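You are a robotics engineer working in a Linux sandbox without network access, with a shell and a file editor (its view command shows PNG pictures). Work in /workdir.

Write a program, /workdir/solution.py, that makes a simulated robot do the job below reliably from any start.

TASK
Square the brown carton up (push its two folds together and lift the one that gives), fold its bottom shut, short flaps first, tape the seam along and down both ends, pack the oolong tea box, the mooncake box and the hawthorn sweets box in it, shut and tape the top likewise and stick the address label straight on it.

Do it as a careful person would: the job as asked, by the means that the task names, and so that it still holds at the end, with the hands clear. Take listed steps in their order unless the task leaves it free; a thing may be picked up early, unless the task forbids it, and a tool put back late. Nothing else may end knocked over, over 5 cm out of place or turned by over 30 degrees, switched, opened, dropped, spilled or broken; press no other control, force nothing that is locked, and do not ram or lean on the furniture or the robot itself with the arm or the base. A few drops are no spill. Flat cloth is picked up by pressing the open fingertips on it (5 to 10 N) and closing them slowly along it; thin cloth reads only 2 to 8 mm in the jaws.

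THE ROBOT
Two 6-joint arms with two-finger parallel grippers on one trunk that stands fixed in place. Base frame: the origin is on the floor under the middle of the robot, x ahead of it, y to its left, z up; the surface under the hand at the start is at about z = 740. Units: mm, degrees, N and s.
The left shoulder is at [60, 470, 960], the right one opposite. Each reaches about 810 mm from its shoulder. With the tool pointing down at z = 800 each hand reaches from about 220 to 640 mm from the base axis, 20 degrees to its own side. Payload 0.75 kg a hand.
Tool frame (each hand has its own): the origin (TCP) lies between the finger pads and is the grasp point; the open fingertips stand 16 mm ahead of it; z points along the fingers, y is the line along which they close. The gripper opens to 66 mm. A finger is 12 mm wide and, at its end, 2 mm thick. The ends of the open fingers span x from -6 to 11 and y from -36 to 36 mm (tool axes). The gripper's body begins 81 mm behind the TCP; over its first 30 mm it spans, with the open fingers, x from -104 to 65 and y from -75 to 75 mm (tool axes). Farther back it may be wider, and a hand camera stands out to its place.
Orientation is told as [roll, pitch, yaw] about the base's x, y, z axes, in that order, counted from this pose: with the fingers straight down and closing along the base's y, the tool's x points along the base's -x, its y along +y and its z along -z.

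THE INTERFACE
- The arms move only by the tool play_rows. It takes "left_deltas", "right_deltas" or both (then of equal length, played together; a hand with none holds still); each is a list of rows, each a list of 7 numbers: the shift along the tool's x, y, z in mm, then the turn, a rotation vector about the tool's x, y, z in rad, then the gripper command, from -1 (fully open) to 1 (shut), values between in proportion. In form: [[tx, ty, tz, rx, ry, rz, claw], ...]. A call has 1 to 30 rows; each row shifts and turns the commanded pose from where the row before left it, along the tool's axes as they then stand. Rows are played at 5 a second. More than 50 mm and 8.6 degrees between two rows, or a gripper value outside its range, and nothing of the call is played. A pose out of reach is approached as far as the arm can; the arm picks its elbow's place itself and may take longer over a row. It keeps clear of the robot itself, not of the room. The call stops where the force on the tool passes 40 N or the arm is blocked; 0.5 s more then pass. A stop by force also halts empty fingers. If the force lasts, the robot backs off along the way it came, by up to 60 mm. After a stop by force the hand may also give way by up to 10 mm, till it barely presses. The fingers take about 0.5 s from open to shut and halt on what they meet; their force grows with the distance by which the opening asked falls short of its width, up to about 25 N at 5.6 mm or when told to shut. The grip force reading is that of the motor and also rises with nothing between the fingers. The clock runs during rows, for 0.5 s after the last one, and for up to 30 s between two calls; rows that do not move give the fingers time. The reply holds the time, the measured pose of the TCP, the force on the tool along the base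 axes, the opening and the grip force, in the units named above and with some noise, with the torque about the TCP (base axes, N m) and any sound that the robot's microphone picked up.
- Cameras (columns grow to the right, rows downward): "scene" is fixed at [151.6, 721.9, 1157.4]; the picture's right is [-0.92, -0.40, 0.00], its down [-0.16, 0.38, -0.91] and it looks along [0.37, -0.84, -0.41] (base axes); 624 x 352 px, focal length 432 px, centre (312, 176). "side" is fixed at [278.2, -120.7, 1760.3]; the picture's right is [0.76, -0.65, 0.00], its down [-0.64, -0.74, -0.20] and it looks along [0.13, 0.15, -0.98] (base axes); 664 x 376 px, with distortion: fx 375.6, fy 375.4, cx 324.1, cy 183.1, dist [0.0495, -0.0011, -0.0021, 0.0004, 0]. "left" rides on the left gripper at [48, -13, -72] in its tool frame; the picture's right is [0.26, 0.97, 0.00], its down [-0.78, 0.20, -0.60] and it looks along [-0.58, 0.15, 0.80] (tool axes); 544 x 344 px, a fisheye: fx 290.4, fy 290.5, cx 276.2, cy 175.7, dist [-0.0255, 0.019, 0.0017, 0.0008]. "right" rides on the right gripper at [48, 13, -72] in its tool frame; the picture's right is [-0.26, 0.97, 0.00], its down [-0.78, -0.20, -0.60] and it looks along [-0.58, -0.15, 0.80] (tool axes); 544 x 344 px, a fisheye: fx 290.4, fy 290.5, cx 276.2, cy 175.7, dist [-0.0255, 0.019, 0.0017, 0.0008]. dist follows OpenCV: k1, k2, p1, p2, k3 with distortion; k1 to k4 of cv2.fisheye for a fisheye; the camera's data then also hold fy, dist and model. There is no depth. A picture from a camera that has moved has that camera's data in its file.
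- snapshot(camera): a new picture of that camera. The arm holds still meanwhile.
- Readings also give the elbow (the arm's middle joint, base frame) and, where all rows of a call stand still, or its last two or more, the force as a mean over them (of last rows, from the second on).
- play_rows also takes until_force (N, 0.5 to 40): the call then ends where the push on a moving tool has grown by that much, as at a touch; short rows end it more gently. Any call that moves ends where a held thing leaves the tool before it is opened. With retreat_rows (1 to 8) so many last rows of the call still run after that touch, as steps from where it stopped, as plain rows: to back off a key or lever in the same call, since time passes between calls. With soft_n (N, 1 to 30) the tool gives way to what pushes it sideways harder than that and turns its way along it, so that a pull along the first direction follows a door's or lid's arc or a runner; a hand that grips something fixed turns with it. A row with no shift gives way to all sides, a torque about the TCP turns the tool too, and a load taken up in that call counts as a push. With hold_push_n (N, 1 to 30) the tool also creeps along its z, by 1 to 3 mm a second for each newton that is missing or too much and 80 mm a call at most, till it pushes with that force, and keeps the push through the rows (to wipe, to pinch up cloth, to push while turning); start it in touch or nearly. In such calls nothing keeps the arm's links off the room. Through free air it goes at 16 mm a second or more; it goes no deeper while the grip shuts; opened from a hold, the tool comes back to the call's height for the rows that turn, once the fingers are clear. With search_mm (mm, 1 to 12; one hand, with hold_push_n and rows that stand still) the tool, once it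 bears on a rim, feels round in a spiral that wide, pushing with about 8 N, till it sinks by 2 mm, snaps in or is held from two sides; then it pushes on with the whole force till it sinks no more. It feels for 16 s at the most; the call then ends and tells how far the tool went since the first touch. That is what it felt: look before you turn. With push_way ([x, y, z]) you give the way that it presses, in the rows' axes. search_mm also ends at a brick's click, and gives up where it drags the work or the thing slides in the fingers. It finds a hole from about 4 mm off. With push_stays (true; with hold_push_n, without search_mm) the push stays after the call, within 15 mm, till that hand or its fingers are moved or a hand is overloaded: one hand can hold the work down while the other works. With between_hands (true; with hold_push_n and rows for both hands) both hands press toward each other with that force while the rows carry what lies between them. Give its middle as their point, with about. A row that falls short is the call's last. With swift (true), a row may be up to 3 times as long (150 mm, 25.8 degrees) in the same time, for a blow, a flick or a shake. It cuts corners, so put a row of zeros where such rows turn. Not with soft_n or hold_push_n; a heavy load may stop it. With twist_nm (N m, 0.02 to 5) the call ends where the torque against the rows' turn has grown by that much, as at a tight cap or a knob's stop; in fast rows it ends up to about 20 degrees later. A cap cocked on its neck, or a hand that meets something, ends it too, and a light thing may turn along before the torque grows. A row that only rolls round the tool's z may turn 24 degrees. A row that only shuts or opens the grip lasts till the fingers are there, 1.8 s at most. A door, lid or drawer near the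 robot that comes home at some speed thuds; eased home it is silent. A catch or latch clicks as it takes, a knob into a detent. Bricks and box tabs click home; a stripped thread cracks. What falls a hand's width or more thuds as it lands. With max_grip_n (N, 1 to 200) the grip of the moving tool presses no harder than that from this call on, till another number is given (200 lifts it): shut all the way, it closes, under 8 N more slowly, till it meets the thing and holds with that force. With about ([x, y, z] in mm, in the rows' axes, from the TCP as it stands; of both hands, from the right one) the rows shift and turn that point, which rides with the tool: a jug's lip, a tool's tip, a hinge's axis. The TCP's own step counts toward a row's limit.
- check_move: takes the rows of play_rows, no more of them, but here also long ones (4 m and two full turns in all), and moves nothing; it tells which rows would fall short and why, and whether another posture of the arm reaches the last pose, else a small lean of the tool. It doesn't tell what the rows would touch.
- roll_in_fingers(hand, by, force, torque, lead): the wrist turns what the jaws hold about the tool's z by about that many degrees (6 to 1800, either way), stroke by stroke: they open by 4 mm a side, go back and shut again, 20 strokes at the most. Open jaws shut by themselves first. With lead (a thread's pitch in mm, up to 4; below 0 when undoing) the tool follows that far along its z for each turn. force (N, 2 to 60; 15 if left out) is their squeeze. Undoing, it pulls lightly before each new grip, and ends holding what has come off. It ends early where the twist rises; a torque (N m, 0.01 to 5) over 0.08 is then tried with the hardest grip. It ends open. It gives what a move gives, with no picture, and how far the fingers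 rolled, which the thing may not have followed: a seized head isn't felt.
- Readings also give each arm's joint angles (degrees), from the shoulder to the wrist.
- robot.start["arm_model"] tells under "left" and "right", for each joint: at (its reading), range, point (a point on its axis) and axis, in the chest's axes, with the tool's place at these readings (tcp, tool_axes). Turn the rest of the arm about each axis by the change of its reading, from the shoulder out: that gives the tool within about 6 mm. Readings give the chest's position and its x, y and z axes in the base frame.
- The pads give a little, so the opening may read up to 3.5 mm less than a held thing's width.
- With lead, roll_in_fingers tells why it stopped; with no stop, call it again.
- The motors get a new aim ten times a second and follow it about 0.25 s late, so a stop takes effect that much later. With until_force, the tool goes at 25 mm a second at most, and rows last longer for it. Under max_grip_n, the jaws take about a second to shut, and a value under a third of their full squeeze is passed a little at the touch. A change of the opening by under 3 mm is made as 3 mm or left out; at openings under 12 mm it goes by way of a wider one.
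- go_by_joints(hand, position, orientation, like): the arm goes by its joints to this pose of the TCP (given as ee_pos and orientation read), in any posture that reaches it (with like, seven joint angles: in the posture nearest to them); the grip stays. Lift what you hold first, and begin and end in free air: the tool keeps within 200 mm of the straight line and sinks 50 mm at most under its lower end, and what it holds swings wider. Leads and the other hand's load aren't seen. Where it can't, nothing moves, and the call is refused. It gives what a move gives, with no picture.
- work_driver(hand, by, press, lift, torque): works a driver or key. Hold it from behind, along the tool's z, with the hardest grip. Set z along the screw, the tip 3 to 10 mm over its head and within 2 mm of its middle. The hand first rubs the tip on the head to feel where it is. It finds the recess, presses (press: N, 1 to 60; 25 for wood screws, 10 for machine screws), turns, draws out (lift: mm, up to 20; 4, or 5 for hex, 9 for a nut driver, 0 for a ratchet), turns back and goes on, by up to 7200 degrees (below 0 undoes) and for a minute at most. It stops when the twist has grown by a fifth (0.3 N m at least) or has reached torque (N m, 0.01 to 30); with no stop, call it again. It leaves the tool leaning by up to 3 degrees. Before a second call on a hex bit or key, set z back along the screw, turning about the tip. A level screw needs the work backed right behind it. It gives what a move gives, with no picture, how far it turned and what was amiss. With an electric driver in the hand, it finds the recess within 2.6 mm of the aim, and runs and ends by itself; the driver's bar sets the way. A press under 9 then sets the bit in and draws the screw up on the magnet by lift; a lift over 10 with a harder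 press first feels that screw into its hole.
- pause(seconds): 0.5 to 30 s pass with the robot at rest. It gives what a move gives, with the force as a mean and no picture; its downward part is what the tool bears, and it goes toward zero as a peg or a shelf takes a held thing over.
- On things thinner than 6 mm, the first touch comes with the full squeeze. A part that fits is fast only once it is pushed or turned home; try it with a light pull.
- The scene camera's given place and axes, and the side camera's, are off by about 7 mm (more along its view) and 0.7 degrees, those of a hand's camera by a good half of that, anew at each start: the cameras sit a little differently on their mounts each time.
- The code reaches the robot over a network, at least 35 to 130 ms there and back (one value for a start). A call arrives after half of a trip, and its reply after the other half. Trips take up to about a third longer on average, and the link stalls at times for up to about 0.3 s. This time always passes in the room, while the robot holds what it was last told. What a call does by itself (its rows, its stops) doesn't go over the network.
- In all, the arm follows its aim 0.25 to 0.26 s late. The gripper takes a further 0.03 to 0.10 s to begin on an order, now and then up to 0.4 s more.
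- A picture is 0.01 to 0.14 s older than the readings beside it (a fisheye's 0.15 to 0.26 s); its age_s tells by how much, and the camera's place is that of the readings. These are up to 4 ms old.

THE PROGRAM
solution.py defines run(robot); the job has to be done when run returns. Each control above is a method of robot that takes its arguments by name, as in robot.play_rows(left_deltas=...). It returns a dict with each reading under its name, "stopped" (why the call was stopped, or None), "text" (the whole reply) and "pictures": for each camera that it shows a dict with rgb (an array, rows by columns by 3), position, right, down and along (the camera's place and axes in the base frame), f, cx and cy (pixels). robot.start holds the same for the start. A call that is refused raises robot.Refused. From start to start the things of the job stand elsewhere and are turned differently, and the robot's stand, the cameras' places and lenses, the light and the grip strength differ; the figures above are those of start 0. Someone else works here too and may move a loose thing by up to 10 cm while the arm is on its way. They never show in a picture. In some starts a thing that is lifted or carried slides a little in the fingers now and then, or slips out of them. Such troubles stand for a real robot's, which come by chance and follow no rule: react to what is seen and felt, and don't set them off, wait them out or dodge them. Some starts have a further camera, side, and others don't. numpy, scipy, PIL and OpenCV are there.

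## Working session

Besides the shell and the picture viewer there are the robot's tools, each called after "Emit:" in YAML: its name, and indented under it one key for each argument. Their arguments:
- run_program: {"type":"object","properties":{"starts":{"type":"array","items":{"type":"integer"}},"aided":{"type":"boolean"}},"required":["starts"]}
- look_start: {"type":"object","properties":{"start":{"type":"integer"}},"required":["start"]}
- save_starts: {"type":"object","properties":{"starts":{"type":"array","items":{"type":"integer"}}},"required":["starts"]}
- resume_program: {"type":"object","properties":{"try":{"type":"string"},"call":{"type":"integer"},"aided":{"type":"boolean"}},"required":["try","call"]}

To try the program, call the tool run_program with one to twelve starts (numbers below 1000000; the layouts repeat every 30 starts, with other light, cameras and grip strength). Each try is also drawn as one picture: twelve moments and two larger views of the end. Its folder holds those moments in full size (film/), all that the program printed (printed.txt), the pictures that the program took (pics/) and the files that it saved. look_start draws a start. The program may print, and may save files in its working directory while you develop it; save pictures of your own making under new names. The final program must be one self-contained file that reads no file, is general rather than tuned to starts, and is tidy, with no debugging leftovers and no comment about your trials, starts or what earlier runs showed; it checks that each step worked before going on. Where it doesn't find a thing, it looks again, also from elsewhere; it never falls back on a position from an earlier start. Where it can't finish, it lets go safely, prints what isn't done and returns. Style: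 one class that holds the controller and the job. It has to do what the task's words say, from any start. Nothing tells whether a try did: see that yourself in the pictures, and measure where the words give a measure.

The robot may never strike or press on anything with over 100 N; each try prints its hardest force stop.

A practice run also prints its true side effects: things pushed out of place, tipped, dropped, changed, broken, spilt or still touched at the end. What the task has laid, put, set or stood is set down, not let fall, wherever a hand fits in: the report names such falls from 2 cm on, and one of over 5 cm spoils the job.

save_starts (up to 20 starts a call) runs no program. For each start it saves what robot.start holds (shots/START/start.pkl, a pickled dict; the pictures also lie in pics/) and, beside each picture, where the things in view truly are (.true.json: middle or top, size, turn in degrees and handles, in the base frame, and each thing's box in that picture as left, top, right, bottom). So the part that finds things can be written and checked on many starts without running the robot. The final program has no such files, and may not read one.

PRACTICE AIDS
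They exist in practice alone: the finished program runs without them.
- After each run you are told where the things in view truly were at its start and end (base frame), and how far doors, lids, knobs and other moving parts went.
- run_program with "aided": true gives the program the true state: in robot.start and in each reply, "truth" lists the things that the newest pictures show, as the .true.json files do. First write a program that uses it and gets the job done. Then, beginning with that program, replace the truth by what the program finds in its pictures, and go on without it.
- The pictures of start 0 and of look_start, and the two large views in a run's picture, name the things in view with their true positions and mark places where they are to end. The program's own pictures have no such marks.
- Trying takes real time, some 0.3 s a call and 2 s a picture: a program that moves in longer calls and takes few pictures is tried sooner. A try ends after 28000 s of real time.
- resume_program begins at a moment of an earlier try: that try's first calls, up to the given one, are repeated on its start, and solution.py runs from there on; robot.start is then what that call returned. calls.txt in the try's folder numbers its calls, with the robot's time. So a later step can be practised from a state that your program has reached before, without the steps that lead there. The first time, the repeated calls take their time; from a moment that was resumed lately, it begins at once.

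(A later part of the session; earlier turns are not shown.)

```bash
cd /workdir; ls; ls dev dev/src; wc -l dev/src/*; cat solution.py
```

```text
dev
pics
runs
shots
solution.py
start0
v
dev:
__pycache__
build.py
camerr.py
design.py
dry.py
dry2.py
dry3.py
ed.py
errfit.py
geo.py
job.py
lay.py
lay2.py
lib.py
mont.py
p.sh
pnp.py
src
st
st2
t.py
viz.py
wrap.py

dev/src:
00_base.py
10_vision.py
20_things.py
30_core.py
40_table.py
50_carton.py
60_tape.py
  190 dev/src/00_base.py
  224 dev/src/10_vision.py
   79 dev/src/20_things.py
  291 dev/src/30_core.py
  262 dev/src/40_table.py
  241 dev/src/50_carton.py
  118 dev/src/60_tape.py
 1405 total
import sys; sys.path.insert(0,'/workdir/dev')
from wrap import *
def run(robot):
    P=begin(robot); trace(P,True); P.extra=lambda:(ang(P),gun(P)); self=P
    d=heading(P.things['carton'][1][2])
    self.travel({LEFT: self.rolling(40, 45, 0, 170)}, rest=2)
    self.gauge_gun(); gun(P)
    self.go({LEFT: [self.rolling(-130, 25, 0, 70), self.rolling(-130, 0, -3, 30), self.rolling(-130, -80, -5)]}, rest=1)
    mark(P)
    def pressing(along, height, slope, lean, force):
        normal = vec(sin(slope), 0, cos(slope))
        return self.rolling(along + ROLLER_RADIUS * normal[0], height + ROLLER_RADIUS * normal[2], lean, 0, -force * normal)
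    self.go({LEFT: [self.rolling(-113, -80, -5)]},CREEP,rest=1)
    for h,f in ((-80,5),(-60,8),(-40,11),(-20,14)):
        self.go({LEFT: [pressing(-103,h,-90,-5,f),pressing(-103,h+20,-90,-5,f)]},CREEP,rest=1)
    self.go({LEFT: [pressing(-103, 0, -60, 0,12), pressing(-103, 0, -30, 0,12),pressing(-103, 0, 0, 0,12), pressing(-88, 0, 0, 0,12)]}, CREEP, rest=1)
    self.go({RIGHT: [self.astride(50, 0, 20), self.shifted(RIGHT, vec(0, -150, 70), push=NO_PUSH)]})
    self.go({LEFT: [pressing(60, 0, 0, 5,12)]}, CREEP)
    self.go({RIGHT: [self.astride(-70, 0, 40), self.astride(-70, 0, 15)]})
    self.go({RIGHT: [self.astride(-70, 0), self.astride(-70, 15)]}, CREEP)
    mark(P)
    self.go({LEFT: [pressing(103, 0, 0, 10,12), pressing(103, 0, 30, 30,12), pressing(103, 0, 60, 50,12),pressing(103, 0, 90, 65,12)]}, CREEP, rest=1)
    for h,f in ((0,12),(-20,10),(-40,8),(-60,6)):
        self.go({LEFT: [pressing(103,h,90,68,f),pressing(103,h-20,90,68,f)]},CREEP,rest=1)
    self.go({LEFT: [self.rolling(135, -80, 60), self.rolling(215, -TAPE_DROP + 20, 40)]}, SLOW)
    self.go({LEFT: [self.rolling(200, 30, 30)], RIGHT: [self.astride(-70, 0, 90)]})
    P.verbose=False; P.look_from(REST,(RIGHT,)); print('\n'*3000)
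```

```bash
cd /workdir; cat dev/src/00_base.py dev/src/10_vision.py
```

```text
"""Makes up a brown carton, packs three boxes in it, tapes it shut and labels it.

Lengths are in mm, angles in degrees, forces in N. Places are in the base frame. The pose of a
thing on the table is (x, y, heading). The pose of a hand is the TCP and a matrix whose columns
are the tool's axes.
"""
import itertools

import cv2
import numpy as np
from scipy.ndimage import distance_transform_edt, gaussian_filter1d, map_coordinates
from scipy.optimize import least_squares
from scipy.spatial.transform import Rotation


# ---------------------------------------------------------------------------------- geometry

def vec(*values):
    return np.array(values, float)


AHEAD, LEFTWARD, UP = np.eye(3)
TABLE = 740.0


def norm(v):
    return np.linalg.norm(v, axis=-1)


def unit(v):
    return v / norm(v)


def cos(angle):
    return np.cos(np.radians(angle))


def sin(angle):
    return np.sin(np.radians(angle))


def wrap(angle, period=360):
    return (angle + period / 2) % period - period / 2


def heading(angle):
    return vec(cos(angle), sin(angle), 0)


def bearing(v):
    return np.degrees(np.arctan2(v[1], v[0]))


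def turn(axis, angle=1.0):
    """The rotation by angle times the length of axis."""
    return cv2.Rodrigues(np.radians(angle) * np.asarray(axis, float))[0]


def turn_of(matrix):
    """The rotation vector of a matrix."""
    return np.degrees(Rotation.from_matrix(matrix).as_rotvec())


def frame(along, closing):
    """Tool axes with the fingers pointing one way and closing as nearly as can be another."""
    z = unit(along)
    y = unit(closing - z * (z @ closing))
    return np.column_stack([np.cross(y, z), y, z])


def placed(points, pose):
    """Points of a thing, given in its own axes from the table top, in the base frame."""
    return points @ turn(UP, pose[2]).T + (pose[0], pose[1], TABLE)


def aim(place=None, axes=None, claw=None, push=None):
    """A waypoint of a hand. What is left out stays as it was; push is the force to exert."""
    given = {'place': place, 'axes': axes, 'claw': claw, 'push': push}
    return {key: value for key, value in given.items() if value is not None}


def tip_aim(place, axes, claw=None, push=None, corner=0):
    """A waypoint given by the fingertips: by their middle, or by a corner along the tool's x."""
    return aim(place - axes @ vec(6 * corner, 0, 16), axes, claw, push)


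def opening(width):
    return 1 - width / 33


# -------------------------------------------------------------------------------------- arms
# The six joints of either arm are counted in the left arm's sense.

HANDS = LEFT, RIGHT = 'left', 'right'
SIDE = {LEFT: 1, RIGHT: -1}
SHOULDER = {LEFT: vec(60, 470, 960), RIGHT: vec(60, -470, 960)}
JOINT_SENSE = {LEFT: np.ones(6), RIGHT: vec(-1, 1, 1, -1, 1, -1)}
UPPER_ARM, FOREARM, HAND_LENGTH, ELBOW_SET = 305.94, 300.0, 200.0, 11.31
JOINT_LOW, JOINT_HIGH = vec(-175, -104, 2, -175, -105, -175), vec(175, 70, 178, 175, 126, 175)
JOINT_STIFFNESS = vec(2.3, 4.6, 4.5, 1.5, 2.5, 1.0)  # N m per degree
JOINT_FRICTION = vec(.18, .85, .42, .2, .25, .28)  # degrees by which a joint trails its command
TOOL_DOWN = np.diag([-1.0, 1.0, -1.0])
OPEN, SHUT = -1.0, 1.0
NO_PUSH = np.zeros(3)


def links(hand, q):
    """The elbow, the wrist, and the frames of the waist, the forearm, the wrist and the tool."""
    waist = turn(UP, -q[0])
    elbow = SHOULDER[hand] + UPPER_ARM * waist @ vec(sin(q[1] + ELBOW_SET), 0, cos(q[1] + ELBOW_SET))
    forearm = waist @ turn(LEFTWARD, q[1] + q[2] - 90) @ turn(AHEAD, -q[3])
    flange = forearm @ turn(LEFTWARD, q[4]) @ turn(AHEAD, -q[5])
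    return elbow, elbow + FOREARM * forearm[:, 0], waist, forearm, flange[:, ::-1] * (-1, 1, 1)


def forward(hand, q):
    _, wrist, _, _, axes = links(hand, q)
    return wrist + HAND_LENGTH * axes[:, 2], axes


def inverse(hand, place, axes, near=None):
    """Joint angles for a pose: nearest to near, or else with the wrist bent down.

    A pose that is too far away gives the outstretched arm, which is outside the joints' range.
    """
    wrist = place - HAND_LENGTH * axes[:, 2] - SHOULDER[hand]
    span = norm(wrist)
    lift = np.degrees(np.arctan2(wrist[2], norm(wrist[:2])) + np.arccos(np.clip(
        (UPPER_ARM ** 2 + span ** 2 - FOREARM ** 2) / (2 * UPPER_ARM * span), -1, 1)))
    bend = np.degrees(np.arccos(np.clip(
        (span ** 2 - UPPER_ARM ** 2 - FOREARM ** 2) / (2 * UPPER_ARM * FOREARM), -1, 1)))
    forearm = turn(UP, bearing(wrist)) @ turn(LEFTWARD, bend - lift)
    m = forearm.T @ (axes * (-1, 1, 1))[:, ::-1]
    q = vec(-bearing(wrist), 90 - lift - ELBOW_SET, bend + ELBOW_SET, -bearing((-m[2, 0], m[1, 0])),
            np.degrees(np.arccos(np.clip(m[0, 0], -1, 1))), -bearing((m[0, 2], m[0, 1])))
    if near is None:
        return q
    flipped = q * (1, 1, 1, 1, -1, 1) + (0, 0, 0, 180, 0, 180)
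    return near + min(wrap(q - near), wrap(flipped - near), key=lambda step: np.abs(step).sum())


def joint_margin(q):
    """How far a posture is from the joints' limits and from the outstretched arm."""
    return min((q - JOINT_LOW).min(), (JOINT_HIGH - q).min(), q[2] - ELBOW_SET - 12)


def jacobian(hand, q, point):
    """The shift of a point of the tool frame (m per radian) by each joint, one row a joint."""
    elbow, wrist, waist, forearm, axes = links(hand, q)
    pivots = np.array([SHOULDER[hand], SHOULDER[hand], elbow, wrist, wrist, wrist])
    ways = np.array([-UP, waist[:, 1], waist[:, 1], -forearm[:, 0], forearm[:, 1], -axes[:, 2]])
    return np.cross(ways, wrist + axes @ (point + (0, 0, HAND_LENGTH)) - pivots) / 1000


def reaches(hand, waypoint, margin=4):
    """Whether a waypoint lies within the joints' range, away from the straight wrist."""
    q = inverse(hand, waypoint['place'], waypoint['axes'])
    return joint_margin(q) > margin and q[4] > 8


def facing(angle, tilt, roll=0):
    """Tool axes with the fingers tilted from straight down toward a heading, the camera behind them.

    With roll the wrist also leans to the left of that heading.
    """
    return turn(UP, angle) @ turn(AHEAD, -roll) @ turn(LEFTWARD, -tilt) @ TOOL_DOWN


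def sag(hand, q):
    """The degrees by which the arm's own weight bends its joints."""
    elbow, wrist = links(hand, q)[:2]
    outward = heading(-q[0])
    return vec(0, (elbow + 2 * wrist - 3 * SHOULDER[hand]) @ outward / 920, (wrist - elbow) @ outward / 750, 0, 0, 0)


def camera_mount(hand):
    """The place and the axes (right, down, along) of a hand's camera in the tool frame."""
    axes = turn(UP, -15 * SIDE[hand]) @ turn(LEFTWARD, -36.5) @ turn(UP, 90)
    return vec(48, -13 * SIDE[hand], -72), axes


def viewing(hand, eye, target, downward):
    """The waypoint that has the hand's camera at eye, with the target above the fingers."""
    offset, mount = camera_mount(hand)
    along = unit(target - eye)
    right = unit(np.cross(downward, along))
    axes = np.column_stack([right, np.cross(along, right), along]) @ turn(AHEAD, -12) @ mount.T
    return aim(eye - axes @ offset, axes)


# ------------------------------------------------------------------------------------ vision
# A shape is an array of quadrilaterals, each wound anticlockwise as seen from outside.

TABLE_TOP, CARD, TAPE, YELLOW, RED, GREEN, GREY, DARK, WHITE, UNSEEN = range(10)
# Logarithms of red and blue over green, relative to the table top, of the first seven colours.
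TINTS = np.array([(0, 0), (.38, -.2), (.57, -.47), (.42, -.8), (1, 0), (-.3, -.15), (.16, .11)])
CARTON_COLOURS = (CARD, TAPE)
NEARBY = (10, 5, 3)  # pixels by which an edge is looked for, round by round
CELL = 4.0
PLAN = np.stack(np.meshgrid(np.arange(120, 900, CELL), np.arange(-640, 680, CELL), indexing='ij'), -1)
BLOCK_FACES = np.array([(0, 1, 3, 2), (4, 6, 7, 5), (0, 4, 5, 1), (2, 3, 7, 6), (0, 2, 6, 4), (1, 5, 7, 3)])


def corners(*spans):
    return np.array(list(itertools.product(*spans)), float)


def block(xs, ys, zs):
    return corners(xs, ys, zs)[BLOCK_FACES]


def disc(centre, radius, side=1):
    """A level disc that faces up (side 1) or down (side -1)."""
    rim = centre + radius * np.array([heading(side * 15 * i) for i in range(25)])
    return np.array([(centre, *rim[i:i + 3]) for i in range(0, 24, 2)])


def project(view, points):
    """The pixels at which a view shows points."""
    local = (points - view['eye']) @ view['axes']
    radius = norm(local[..., :2]) + 1e-9
    k = view.get('dist')
    if view.get('model') == 'fisheye':
        slant = np.minimum(np.arctan2(radius, local[..., 2]), 1.5)
        flat = local[..., :2] * (slant * np.polyval([*k[::-1], 1], slant ** 2) / radius)[..., None]
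    else:
        flat = local[..., :2] / np.maximum(local[..., 2], radius / 2)[..., None]
        if k is not None:
            x, y, r2 = flat[..., 0], flat[..., 1], norm(flat) ** 2
            gain = np.polyval([k[4], k[1], k[0], 1], r2)
            flat = np.stack([x * gain + 2 * k[2] * x * y + k[3] * (r2 + 2 * x * x),
                             y * gain + 2 * k[3] * x * y + k[2] * (r2 + 2 * y * y)], -1)
    return flat * (view['f'], view.get('fy', view['f'])) + (view['cx'], view['cy'])


def lookup(image, pixels, outside, order=0):
    return map_coordinates(image, np.moveaxis(pixels[..., ::-1], -1, 0), order=order, cval=outside)


def plan_at(height):
    return np.dstack([PLAN, np.full(PLAN.shape[:2], TABLE + height)])


def cells(points):
    """The (column, row) places of points on the plan."""
    return ((points[..., :2] - PLAN[0, 0]) / CELL)[..., ::-1]


def sort_colours(view, usual):
    """Names the colour of each pixel, with the table top as the reference.

    usual is the table's tint and brightness in the camera's last picture, or None. Returns
    them for this picture.
    """
    logs = np.log(cv2.GaussianBlur(view['rgb'].astype(np.float32), (0, 0), 1) + 4)
    tones = np.dstack([logs[..., 0] - logs[..., 1], logs[..., 2] - logs[..., 1], logs[..., 1]])
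    pixels = project(view, plan_at(0)[42:112, 40:280])
    seen = np.column_stack([lookup(tones[..., i], pixels, np.nan).ravel() for i in range(3)])
    seen = seen[np.isfinite(seen[:, 0])]
    if usual is None:
        seen = seen[seen[:, 2] > np.percentile(seen[:, 2], 80) - .6]
        usual = np.median(seen[seen[:, 0] < np.percentile(seen[:, 0], 30)], 0)
    for _ in range(5):
        alike = (norm(seen[:, :2] - usual[:2]) < .08) & (np.abs(seen[:, 2] - usual[2]) < .5)
        if alike.sum() > 150:
            usual = np.median(seen[alike], 0)
    tones -= usual
    colour = norm(tones[:, :, None, :2] - TINTS).argmin(2).astype(np.uint8)
    colour[(colour == GREY) & (tones[..., 2] > .1)] = WHITE
    colour[((colour == GREY) & (tones[..., 2] < -.35)) | (logs.max(2) < usual[2] - 1.3)] = DARK
    view['colour'] = colour
    view['light'] = ((view['rgb'] + 4.0) / np.exp(usual[2] + vec(usual[0], 0, usual[1]))).astype(np.float32)
    return usual


def screens(colours):
    """The colours of what may hide a thing of these colours: the robot, and the carton."""
    return (DARK, UNSEEN) if CARD in colours else (DARK, UNSEEN, CARD)


def share(views, height, colours):
    """For each cell of the plan at a height, the share of the views that show these colours."""
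    plane = plan_at(height)
    seen = np.array([lookup(view['colour'], project(view, plane), UNSEEN) for view in views])
    hits = np.isin(seen, colours)
    return (hits.sum(0) / ((hits | ~np.isin(seen, screens(colours))).sum(0) + .3)).astype(np.float32)


def footprint(shape, margin=0):
    """The cells of the plan that lie under a shape or within a margin of it."""
    mask = np.zeros(PLAN.shape[:2], np.uint8)
    for quad in cells(shape):
        cv2.fillPoly(mask, [np.int32(quad * 16)], 1, shift=4)
    return room(mask > 0) <= margin


def room(taken):
    """For each cell of the plan, the distance to the nearest one that is taken."""
    return CELL * distance_transform_edt(~taken)


def stencil(shape, angle, radius):
    """The cells that a shape covers when turned by angle, in a square of so many cells a side."""
    mask = np.zeros((2 * radius + 1,) * 2, np.uint8)
    for quad in shape @ turn(UP, angle).T:
        cv2.fillPoly(mask, [np.int32((quad[:, 1::-1] / CELL + radius) * 16)], 1, shift=4)
    return mask


def search(parts, angles, allowed=True):
    """The pose at which (shape, plan of shares) parts match best, and its score up to 1."""
    radius = int(max(norm(shape[..., :2]).max() for shape, _ in parts) / CELL) + 6
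    best = None, -np.inf
    for angle in angles:
        score = 0
        for shape, shares in parts:
            inside = stencil(shape, angle, radius)
            around = cv2.dilate(inside, np.ones((9, 9), np.uint8)) - inside
            kernel = inside / inside.sum() - .5 * around / around.sum()
            score = score + cv2.filter2D(shares, -1, kernel, borderType=cv2.BORDER_CONSTANT) / len(parts)
        score = np.where(allowed, score, -1)
        cell = np.unravel_index(score.argmax(), score.shape)
        if score[cell] > best[1]:
            best = vec(*PLAN[cell], angle), score[cell]
    return best


def search_near(views, shape, pose, colours):
    """The pose near a given one at which the views show the corners of a shape in its colours."""
    points = np.unique(shape.reshape(-1, 3).round(-1), axis=0) * (.9, .9, .95)
    shifts = corners(np.arange(-140, 141, 14), np.arange(-140, 141, 14), (0,))
    best = None, -np.inf
    for angle in pose[2] + np.arange(-48, 49, 12):
        spots = placed(points, (*pose[:2], angle)) + shifts[:, None]
        seen = np.concatenate([lookup(view['colour'], project(view, spots), DARK) for view in views], 1)
        score = np.isin(seen, colours).sum(1) + (seen == DARK).sum(1) / 2
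        if score.max() > best[1]:
            best = vec(*pose[:2] + shifts[score.argmax(), :2], angle, *pose[3:]), score.max()
    return best[0]


def outline(view, shape):
    """Points on the outline of a shape in a view: (first corner, second corner, part of the way
    between them), their pixels, and the outward normals there."""
    normals = np.cross(shape[:, 2] - shape[:, 0], shape[:, 3] - shape[:, 1])
    faces = np.flatnonzero((normals * (view['eye'] - shape[:, 0])).sum(1) > 0)
    first = 4 * faces[:, None] + (0, 1, 2, 3)
    second = np.roll(first, -1, 1)
    points = shape.reshape(-1, 3)
    steps = np.linspace(0, 1, 6, endpoint=False)[:, None]
    rims = project(view, points[first][:, :, None] * (1 - steps) + points[second][:, :, None] * steps)
    covered = np.zeros([2 * size for size in view['colour'].shape], np.uint8)
    for rim in rims:
        cv2.fillPoly(covered, [np.int32(rim.reshape(-1, 2) * 32)], 1, shift=4)
    first, second = first.ravel(), second.ravel()
    counts = np.round(norm(project(view, points[first]) - project(view, points[second])) / 6).astype(int)
    part = np.concatenate([(np.arange(count) + .5) / max(count, 1) for count in (0, *counts)])[:, None]
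    first, second = np.repeat(first, counts), np.repeat(second, counts)
    pixels, further = (project(view, points[first] * (1 - t) + points[second] * t) for t in (part, part + 1e-3))
    normals = (further - pixels)[:, ::-1] * (-1, 1) / (norm(further - pixels)[:, None] + 1e-12)
    free = np.all([lookup(covered, 2 * (pixels + normals * out), 1) == 0 for out in (1, 4)], 0)
    return (first[free], second[free], part[free]), pixels[free], normals[free]


def match_outline(view, shape, colours, reach):
    """Looks up to reach pixels across the outline of a shape for the edge of these colours.

    Returns the outline points that found one, the edge's pixels, the normals, and the number
    of outline points that nothing hides.
    """
    points, pixels, normals = outline(view, shape)
    steps = np.arange(-reach - 5, reach + 5.1, .5)
    across = pixels[:, None] + normals[:, None] * steps[:, None]
    seen = lookup(view['colour'], across, DARK)
    inside = np.isin(seen, colours)
    if WHITE in colours:
        weights, beyond = np.full(3, .1), ~inside
    else:
        weights = np.exp(np.insert(TINTS[colours[0]], 1, 0))
        weights, beyond = unit(weights - weights.mean()), ~inside & (seen != DARK)
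    contrast = lookup(view['light'] @ np.float32(weights), across, 0, order=1)
    fall = -gaussian_filter1d(contrast, 2, axis=1, order=1)
    fall *= np.roll(inside, 5, 1) & np.roll(beyond, -5, 1) & np.roll(beyond, -8, 1) & (np.abs(steps) <= reach)
    best = (fall * np.exp(-(steps / reach) ** 2)).argmax(1)
    rows = np.arange(len(best))
    found = fall[rows, best] > .006
    middle = len(steps) // 2
    shown = found | ~np.isin(seen[:, [middle - 6, middle + 6]], screens(colours)).any(1)
    return [part[found] for part in points], across[rows, best][found], normals[found], shown.sum()


def fit(shape_of, guess, spread, views, colours, reaches=(20, 10, 5, 3)):
    """Fits the values of a shape so that its outline follows the edges of its colours.

    Returns the values and the share of the visible outline that agrees with them.
    """
    guess = np.asarray(guess, float)

    def misses(values):
        points = shape_of(values).reshape(-1, 3)
        return np.concatenate([
            ((project(view, points[first] * (1 - part) + points[second] * part) - pixels) * normals).sum(1)
            for view, ((first, second, part), pixels, normals, _) in zip(views, matches)])

    scaled = np.zeros(len(guess))
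    for reach in reaches:
        shape = shape_of(guess + scaled * spread)
        matches = [match_outline(view, shape, colours, reach) for view in views]
        scaled = least_squares(lambda s: np.r_[misses(guess + s * spread), s], scaled, loss='cauchy',
                               f_scale=max(1, reach / 4), max_nfev=8, xtol=1e-4, ftol=1e-4).x
    values = guess + scaled * spread
    return values, (np.abs(misses(values)) < 1.5).sum() / (sum(match[3] for match in matches) + 5)
```

```bash
cd /workdir; cat dev/src/20_things.py dev/src/30_core.py
```

```text
# ------------------------------------------------------------------------------------ things

# The flat carton, about its middle. The fold that gives is at +x, the bottom flaps are at -y.
FLAT = np.concatenate([block((-170, -30), (-47, 47), (0, 8)), block((-166.5, -33.5), (-117, 117), (4, 8)),
                       block((-30, 170), (-51, 51), (0, 12)), block((-26.5, 166.5), (-121, 121), (9, 12)),
                       block((-166.5, 26.5), (-121, 121), (0, 3))])
FLAT_RIM = np.concatenate([corners(np.linspace(-170, 170, 15), (-121, 121), (0,)),
                           corners((-170, 170), np.linspace(-121, 121, 11), (0,))])
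FINGER_LANE = block((-215, 260), (-45, 45), (0, 1))
SQUARING_ROOM = np.concatenate([FLAT_RIM, corners((-205, -190), (-30, 0, 30), (0,)),
                                corners((200, 230, 260, 290), (-70, 0, 70), (0,))])
LONG_HINGE, SHORT_HINGE = 51, 47  # from the middle of the walls
ON_FLAPS, ON_BOTTOM = LONG_HINGE + 70, LONG_HINGE + 3  # heights of that middle over the table
STRAIGHT, FOLDED = (0, 0, 0, 0), (90, 90, 90, 90)
BOXES = {'mooncake box': (RED, (110, 56, 36)), 'hawthorn sweets box': (YELLOW, (85, 45, 32)),
         'oolong tea box': (GREEN, (105, 54, 40))}
# The tape gun's x runs from the handle toward the roller; lying, its z is up.
GUN_MIDDLE = vec(0, 0, 29)
GUN_HANDLE = block((-153, -27), (-29, -9), (-17, 17))
GUN_HUB = np.concatenate([disc(vec(35.5, 8, 25 * side), 37, side) for side in (1, -1)])
GUN_ROLL = disc(vec(35.5, 8, 24), 55)
GUN_RED = np.concatenate([GUN_HANDLE, GUN_HUB])
GUN_BULK = np.concatenate([GUN_HANDLE, GUN_ROLL, block((80, 154), (-63, -5), (-29, 29))]) + GUN_MIDDLE
GUN_ROLLER, ROLLER_RADIUS = vec(141.5, -50.5, 0), 10
GUN_HOLD, GUN_PIVOT, HANDLE_WIDTH = vec(-50, -19, -7), vec(-50, -19, 0), 23
GUN_DROOP = 46  # by which it is let swing down in the fingers
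# The label's x runs from its free end into the feeder.
LABEL = block((-57, 57), (-38, 38), (74.5, 75))
FEEDER = block((-34, 84), (-60, 60), (0, 75))


def box_shape(size):
    return block((-size[0] / 2, size[0] / 2), (-size[1] / 2, size[1] / 2), (0, size[2]))


def carton_shape(upper, lower, corner=90):
    """The opened carton about its middle, with its long walls along x and its flaps at both ends of z.

    upper and lower are the flaps' inward angles at the walls toward -y, +x, +y and -x.
    """
    slant = 70 * heading(corner)
    posts = [-100 * AHEAD - slant, 100 * AHEAD - slant, 100 * AHEAD + slant, -100 * AHEAD + slant]
    parts = []
    for i, post in enumerate(posts):
        side = posts[(i + 1) % 4] - post
        hinge = SHORT_HINGE if i % 2 else LONG_HINGE
        panels = [block((0, 3), (0, norm(side)), (-hinge, hinge))]
        for end, angle in (1, upper[i]), (-1, lower[i]):
            flap = block((0, 3), (3.5, norm(side) - 3.5), sorted((0, 70 * end)))
            panels.append(flap @ turn(LEFTWARD, angle * end) + UP * hinge * end)
        parts.append(np.concatenate(panels) @ [np.cross(unit(side), UP), unit(side), UP] + post)
    return np.concatenate(parts)


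def lying_carton(corner, far=STRAIGHT):
    """The carton on a long wall, about that wall's middle, with open flaps toward -y."""
    return (carton_shape(STRAIGHT, far, corner) + 70 * heading(corner)) @ turn(AHEAD, 90).T + 3 * UP


def standing_carton(level, upper):
    """The carton on end, with its middle at the level ON_FLAPS or ON_BOTTOM."""
    return carton_shape(upper, STRAIGHT if level == ON_FLAPS else FOLDED) + UP * level


def gun_axes(lean):
    """The axes of the gun on its roller, travelling along x with its handle leaning that way."""
    return turn(LEFTWARD, lean) @ np.column_stack([-UP, -AHEAD, LEFTWARD])


def hand_points(width):
    """Points on the surface of a hand in the tool frame, with its fingers so far open."""
    fingers = [corners((-6 - .34 * back, 6 + .34 * back), vec(-1, 1) * (width / 2 + 2 + .32 * back), (16 - back,))
               for back in (0, 16, 36, 56, 76)]
    return np.concatenate([*fingers, corners((-22, 22), (-75, -38, 0, 38, 75), (-81, -112)),
                           corners((45, 65), (-30, 0, 30), (-82, -103)),
                           corners((-65, -92, -120), (-30, 30), (-110, -150)),
                           corners((-35, 35), (-35, 35), (-150, -195, -235))])


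# ----------------------------------------------------------------------------------- the job

FINGERTIPS = vec(0, 0, 16)
FAST, BRISK, SLOW, CREEP = 200, 120, 70, 40  # mm/s
# Pairs of waypoints for looking: at the carton, at each hand's side of the table, and from elsewhere.
REST, OVERVIEW, *ELSEWHERE = (
    {hand: viewing(hand, vec(x, y * SIDE[hand], z), vec(at_x, at_y * SIDE[hand], at_z), UP) for hand in HANDS}
    for x, y, z, at_x, at_y, at_z in [(300, 320, 1110, 390, 0, 820), (290, 320, 1140, 440, 310, 740),
                                      (460, 240, 1150, 420, 60, 780), (260, 170, 1150, 420, 120, 780),
                                      (420, 460, 1150, 440, 250, 760)])
HOVER = 110
BOX_GRIP, GUN_WEIGHT, TOP_PRESS, END_PRESS = 10, 5, 12, 5
TAPE_DROP = 64
PACKING_TILT = 6
SHELF_FRONT, SHELF_HEIGHT = 192, 95
PARKING = {LEFT: vec(420, 300), RIGHT: vec(380, -330)}
SQUARING_POSE = vec(420, 45, -90)
LYING_POSE = vec(390, 50, 80)
STANDING_POSE = vec(370, 70, 80)
WORK_POSE = vec(370, 32, 46)
# Where the hand cameras look at the flat carton from (y to the hand's own side), and their roll.
SURVEY = {LEFT: [(350, 450, 1090, 120), (470, 480, 1000, 30), (300, 230, 1040, 30),
                 (260, 290, 1060, -50), (540, 240, 1060, -80), (350, 420, 1050, -130)],
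          RIGHT: [(300, 470, 1090, 80), (530, 320, 970, 60), (270, 220, 1110, 70),
                  (300, 130, 1050, -90), (510, 90, 1080, -90), (320, 440, 1100, -110)]}


class Packer:
    """The controller of both arms, and the job."""

    def __init__(self, robot):
        self.robot = robot
        self.reading = robot.start
        self.fixed_cameras = [name for name in robot.start['pictures'] if name not in HANDS]
        self.table_tone = {}
        self.mount_error = {name: np.zeros(6) for name in robot.start['pictures']}
        self.joint_error = {hand: np.zeros(6) for hand in HANDS}
        self.goal = {hand: aim(claw=OPEN) for hand in HANDS}
        self.command, self.slack, self.trim = {}, {}, {}
        self.contact = {hand: FINGERTIPS for hand in HANDS}
        self.adrift = set()
        self.table_top = self.furniture = self.gun_home = None
        self.things = {}
        self.level = self.gun_grip = None
        for hand in HANDS:
            self.stay(hand)

    # ------------------------------------------------------------------------------- moving

    def read_joints(self, hand):
        axes = Rotation.from_euler('xyz', self.reading[hand + '_orientation'], degrees=True).as_matrix()
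        near = np.delete(self.reading[hand + '_joint angles'], 2) * JOINT_SENSE[hand]
        return inverse(hand, vec(*self.reading[hand + '_ee_pos']), axes @ TOOL_DOWN, near)

    def joints(self, hand):
        return self.read_joints(hand) + self.joint_error[hand]

    def pose(self, hand):
        return forward(hand, self.joints(hand))

    def lag(self, hand):
        """How far the hand is from where it was sent."""
        return self.pose(hand)[0] - self.goal[hand]['place']

    def width(self, hand):
        return self.reading[hand + '_width']

    def stay(self, hand):
        """Takes the place where the hand has come to rest as its goal."""
        self.goal[hand] = {**self.goal[hand], **aim(*self.pose(hand), push=NO_PUSH), 'q': self.joints(hand)}
        self.command[hand] = forward(hand, self.read_joints(hand))
        self.slack[hand], self.trim[hand] = np.zeros(6), np.zeros(6)
        self.adrift.add(hand)

    def row_to(self, hand, goal):
        """The row that leads to a goal, allowing for the joints' errors, friction and softness."""
        q = goal['q']
        self.slack[hand] = np.clip(self.slack[hand] + 3 * (q - self.goal[hand]['q']), -JOINT_FRICTION, JOINT_FRICTION)
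        load = jacobian(hand, q, self.contact[hand]) @ goal['push'] / JOINT_STIFFNESS - sag(hand, q)
        place, axes = forward(hand, q - self.joint_error[hand] + self.slack[hand] + self.trim[hand] + load)
        old_place, old_axes = self.command[hand]
        self.goal[hand], self.command[hand] = goal, (place, axes)
        row = [*(place - old_place) @ old_axes, *np.radians(turn_of(old_axes.T @ axes)), goal['claw']]
        return [float(value) for value in row]

    def move(self, paths, speed=BRISK, rest=0, **options):
        """Plays {hand: waypoints} in straight lines, then rest still rows. False if it was stopped."""
        goals = {hand: [self.goal[hand]] for hand in paths}
        for waypoints in zip(*paths.values()):
            legs = {hand: (goals[hand][-1], {**goals[hand][-1], **point}) for hand, point in zip(paths, waypoints)}
            count = int(np.ceil(max(max(norm(b['place'] - a['place']) * 5 / min(speed, 170),
                                        norm(turn_of(b['axes'] @ a['axes'].T)) / min(7, speed / 16),
                                        norm(b['push'] - a['push']) / 3, 1) for a, b in legs.values())))
            for hand, (a, b) in legs.items():
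                swing = turn_of(b['axes'] @ a['axes'].T)
                for part in np.arange(1, count + 1) / count:
                    place, push = (a[key] + part * (b[key] - a[key]) for key in ('place', 'push'))
                    axes = turn(swing, part) @ a['axes']
                    q = inverse(hand, place, axes, goals[hand][-1]['q'])
                    if joint_margin(q) < 0:
                        raise RuntimeError(f'the {hand} hand does not reach {place.round()}')
                    goals[hand].append({**aim(place, axes, b['claw'], push), 'q': q})
        goals = {hand: path[1:] + path[-1:] * rest for hand, path in goals.items()}
        for first in range(0, len(next(iter(goals.values()))), 30):
            rows = {hand + '_deltas': [self.row_to(hand, goal) for goal in path[first:first + 30]]
                    for hand, path in goals.items()}
            self.reading = self.robot.play_rows(**rows, **options)
            if self.reading['stopped']:
                self.adrift.update(HANDS)
                for hand in HANDS:
                    if hand in paths or hand + ' hand' in self.reading['stopped']:
                        self.stay(hand)
                return False
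        return True

    def go(self, paths, speed=BRISK, rest=0, **options):
        """As move, on a way where nothing ought to stop the hands."""
        if not self.move(paths, speed, rest, **options):
            raise RuntimeError(f"the arm was stopped ({self.reading['stopped']})")

    def shifted(self, hand, shift, **changes):
        return aim(self.goal[hand]['place'] + shift, **changes)

    def settle(self, *hands, within=1.2):
        """Trims the commands till hands in free air are at their goals."""
        for _ in range(3):
            off = [hand for hand in hands if norm(self.lag(hand)) > within]
            if not off:
                return
            for hand in off:
                error = np.clip(self.goal[hand]['q'] - self.joints(hand), -1.5, 1.5)
                self.trim[hand] = self.trim[hand] + error
                self.slack[hand] = np.where(np.abs(error) > .07, np.sign(error) * JOINT_FRICTION, self.slack[hand])
            self.go({hand: [aim()] for hand in off}, rest=1)

    def bear(self, pushes, depth=25):
        """Creeps hands on till they exert these forces: {hand: force}. False if they sink past a depth."""
        def sunk(since):
            return max((self.pose(hand)[0] - since[hand]) @ unit(push) for hand, push in pushes.items())

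        start = {hand: self.pose(hand)[0] for hand in pushes}
        while sunk(start) < depth:
            before = {hand: self.pose(hand)[0] for hand in pushes}
            self.move({hand: [self.shifted(hand, unit(push) * (self.lag(hand) @ unit(push)), push=push)]
                       for hand, push in pushes.items()}, CREEP, rest=1)
            if sunk(before) < .7:
                return True
        return False

    def by_joints(self, hand, q):
        """Lets the robot take a hand to a posture, which also makes its command known exactly."""
        read = q - self.joint_error[hand]
        place, axes = forward(hand, read)
        angles = Rotation.from_matrix(axes @ TOOL_DOWN).as_euler('xyz', degrees=True)
        self.reading = self.robot.go_by_joints(hand=hand, position=place.tolist(), orientation=angles.tolist(),
                                               like=np.insert(read * JOINT_SENSE[hand], 2, 0).tolist())
        self.stay(hand)
        if self.reading['stopped']:
            raise RuntimeError(f"the arm was stopped ({self.reading['stopped']})")
        self.goal[hand].update(aim(*forward(hand, q)), q=q)
        self.command[hand] = place, axes
        self.adrift.discard(hand)

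    def travel(self, targets, rest=0):
        """Swings hands by their joints from one pose in free air to another: {hand: waypoint}."""
        ends = {}
        for hand, target in targets.items():
            ends[hand] = inverse(hand, target['place'], target['axes'])
            if self.goal[hand]['q'][4] < 0:
                self.by_joints(hand, ends[hand])
            elif hand in self.adrift or norm(self.lag(hand)) > 15:
                self.by_joints(hand, self.goal[hand]['q'])
            self.trim[hand] = np.zeros(6)
        for count in itertools.count(1):
            paths = {hand: [forward(hand, q) for q in np.linspace(self.goal[hand]['q'], end, count + 1)]
                     for hand, end in ends.items()}
            if all(norm(b[0] - a[0]) < 34 and np.trace(a[1].T @ b[1]) > 1 + 2 * cos(7)
                   for path in paths.values() for a, b in zip(path, path[1:])):
                break
        self.go({hand: [{**targets[hand], **aim(*pose)} for pose in path[1:]] for hand, path in paths.items()},
                FAST, rest)

    def retire(self, *hands):
        """Takes hands from free air to their resting places, where they look at the carton."""
        self.travel({hand: {**REST[hand], 'claw': OPEN, 'push': NO_PUSH} for hand in hands}, rest=2)

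    def wait(self, seconds):
        self.reading = self.robot.pause(seconds=seconds)

    # ------------------------------------------------------------------------------- seeing

    def look(self, *cameras):
        """New views from these cameras."""
        views = []
        for name in cameras:
            view = dict(self.robot.snapshot(camera=name)['pictures'][name], camera=name)
            view['told'] = vec(*view['position']), np.column_stack([view['right'], view['down'], view['along']])
            if name in HANDS:
                view['q'] = self.read_joints(name)
                place, axes = forward(name, view['q'])
                view['told'] = (view['told'][0] - place) @ axes, axes.T @ view['told'][1]
            self.place_camera(view)
            self.table_tone[name] = sort_colours(view, self.table_tone.get(name))
            views.append(view)
        return views

    def place_camera(self, view):
        """Puts a view's camera where the calibration says that it truly is."""
        name = view['camera']
        error = self.mount_error[name]
        view['eye'], view['axes'] = view['told'][0] + error[3:], turn(error[:3]) @ view['told'][1]
        if name in HANDS:
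            place, axes = forward(name, view['q'] + self.joint_error[name])
            view['eye'], view['axes'] = place + axes @ view['eye'], axes @ view['axes']

    def find_flat(self, views):
        """The flat carton. The slots between its upper flaps tell its ends apart."""
        pose, score = search([(FLAT, share(views, 8, CARTON_COLOURS))], range(0, 180, 4))
        if score < .5:
            return None
        pose, _ = fit(lambda v: placed(FLAT, v), pose, (20, 20, 8), views, CARTON_COLOURS)
        darkness = []
        for end in (-1, 1):
            strip = placed(corners(np.arange(10, 51, 2) * end, np.r_[-110:-60:5, 65:115:5], (9,)), pose)
            dips = []
            for view in views:
                pixels = project(view, strip)
                light = lookup(view['light'][..., 0], pixels, np.nan, order=1).reshape(21, 2, -1).mean(2)
                card = np.isin(lookup(view['colour'], pixels, DARK), CARTON_COLOURS).reshape(21, 2, -1).mean((0, 2))
                dips += list((1 - light.min(0) / np.median(light, 0))[card > .75])
            darkness.append(np.nanmean([0, *dips]))
        if darkness[1] > darkness[0]:
            pose[2] += 180
        pose, support = fit(lambda v: placed(FLAT, v), pose, (20, 20, 8), views, CARTON_COLOURS, (5, 3))
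        return (FLAT, vec(*pose[:2], wrap(pose[2] + 90) - 90)) if support > .2 else None

    def look_from(self, post, hands=HANDS):
        """Takes hands from free air to a post, open, and returns views from them and the fixed cameras."""
        self.travel({hand: {**post[hand], 'claw': OPEN, 'push': NO_PUSH} for hand in hands}, rest=2)
        return self.look(*hands, *self.fixed_cameras)

    def insist(self, finder, name, hands=HANDS):
        """What a finder makes of new views. If it finds nothing, the hands look from elsewhere."""
        for post in [REST, OVERVIEW][::1 if name == 'carton' else -1] + ELSEWHERE:
            found = finder(self.look_from(post, hands))
            if found is not None:
                return found
        raise RuntimeError(f'the {name} is not to be seen')

    def calibrate(self):
        """Finds the errors of the joints and the cameras from views of the flat carton.

        Returns the views.
        """
        for _ in range(3):
            _, rough = self.insist(self.find_flat, 'carton')
            target = vec(np.clip(rough[0], 370, 480), np.clip(rough[1], 30, 170), TABLE)
            views = []
            for stations in zip(*SURVEY.values()):
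                targets = {}
                for hand, (x, y, z, roll) in zip(SURVEY, stations):
                    eye = vec(x, y * SIDE[hand], z)
                    targets[hand] = viewing(hand, eye, target, turn(unit(target - eye), roll * SIDE[hand]) @ AHEAD)
                self.travel(targets, rest=2)
                views += self.look(*HANDS)
            views += self.look_from(OVERVIEW) + self.look_from(REST)
            if self.adjust(views, rough):
                return views
        raise RuntimeError('the cameras do not agree with one another')

    def adjust(self, views, rough):
        """Fits the errors to views of the flat carton. True if they explain them."""
        names = list(self.mount_error)
        before = dict(self.joint_error)
        spreads = [vec(20, 20, 5), vec(1.2, .5, .5, 3, .8, 2), vec(1.2, .5, .5, 3, .8, 2)]
        spreads += [vec(.5, .5, .5, 3, 3, 3) * (1 if name in HANDS else 2) for name in names]

        def shape_of(values):
            errors = values[3:].reshape(-1, 6)
            self.joint_error, self.mount_error = dict(zip(HANDS, errors)), dict(zip(names, errors[2:]))
            for view in views:
                self.place_camera(view)
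            return placed(FLAT, values[:3])

        spread = np.concatenate(spreads)
        _, support = fit(shape_of, np.r_[rough, 0 * spread[3:]], spread, views, CARTON_COLOURS, (40, 24, 12, 6, 3, 3))
        for hand in HANDS:
            q = self.goal[hand]['q'] + self.joint_error[hand] - before[hand]
            self.goal[hand] = {**self.goal[hand], **aim(*forward(hand, q)), 'q': q}
        return support > .7
```

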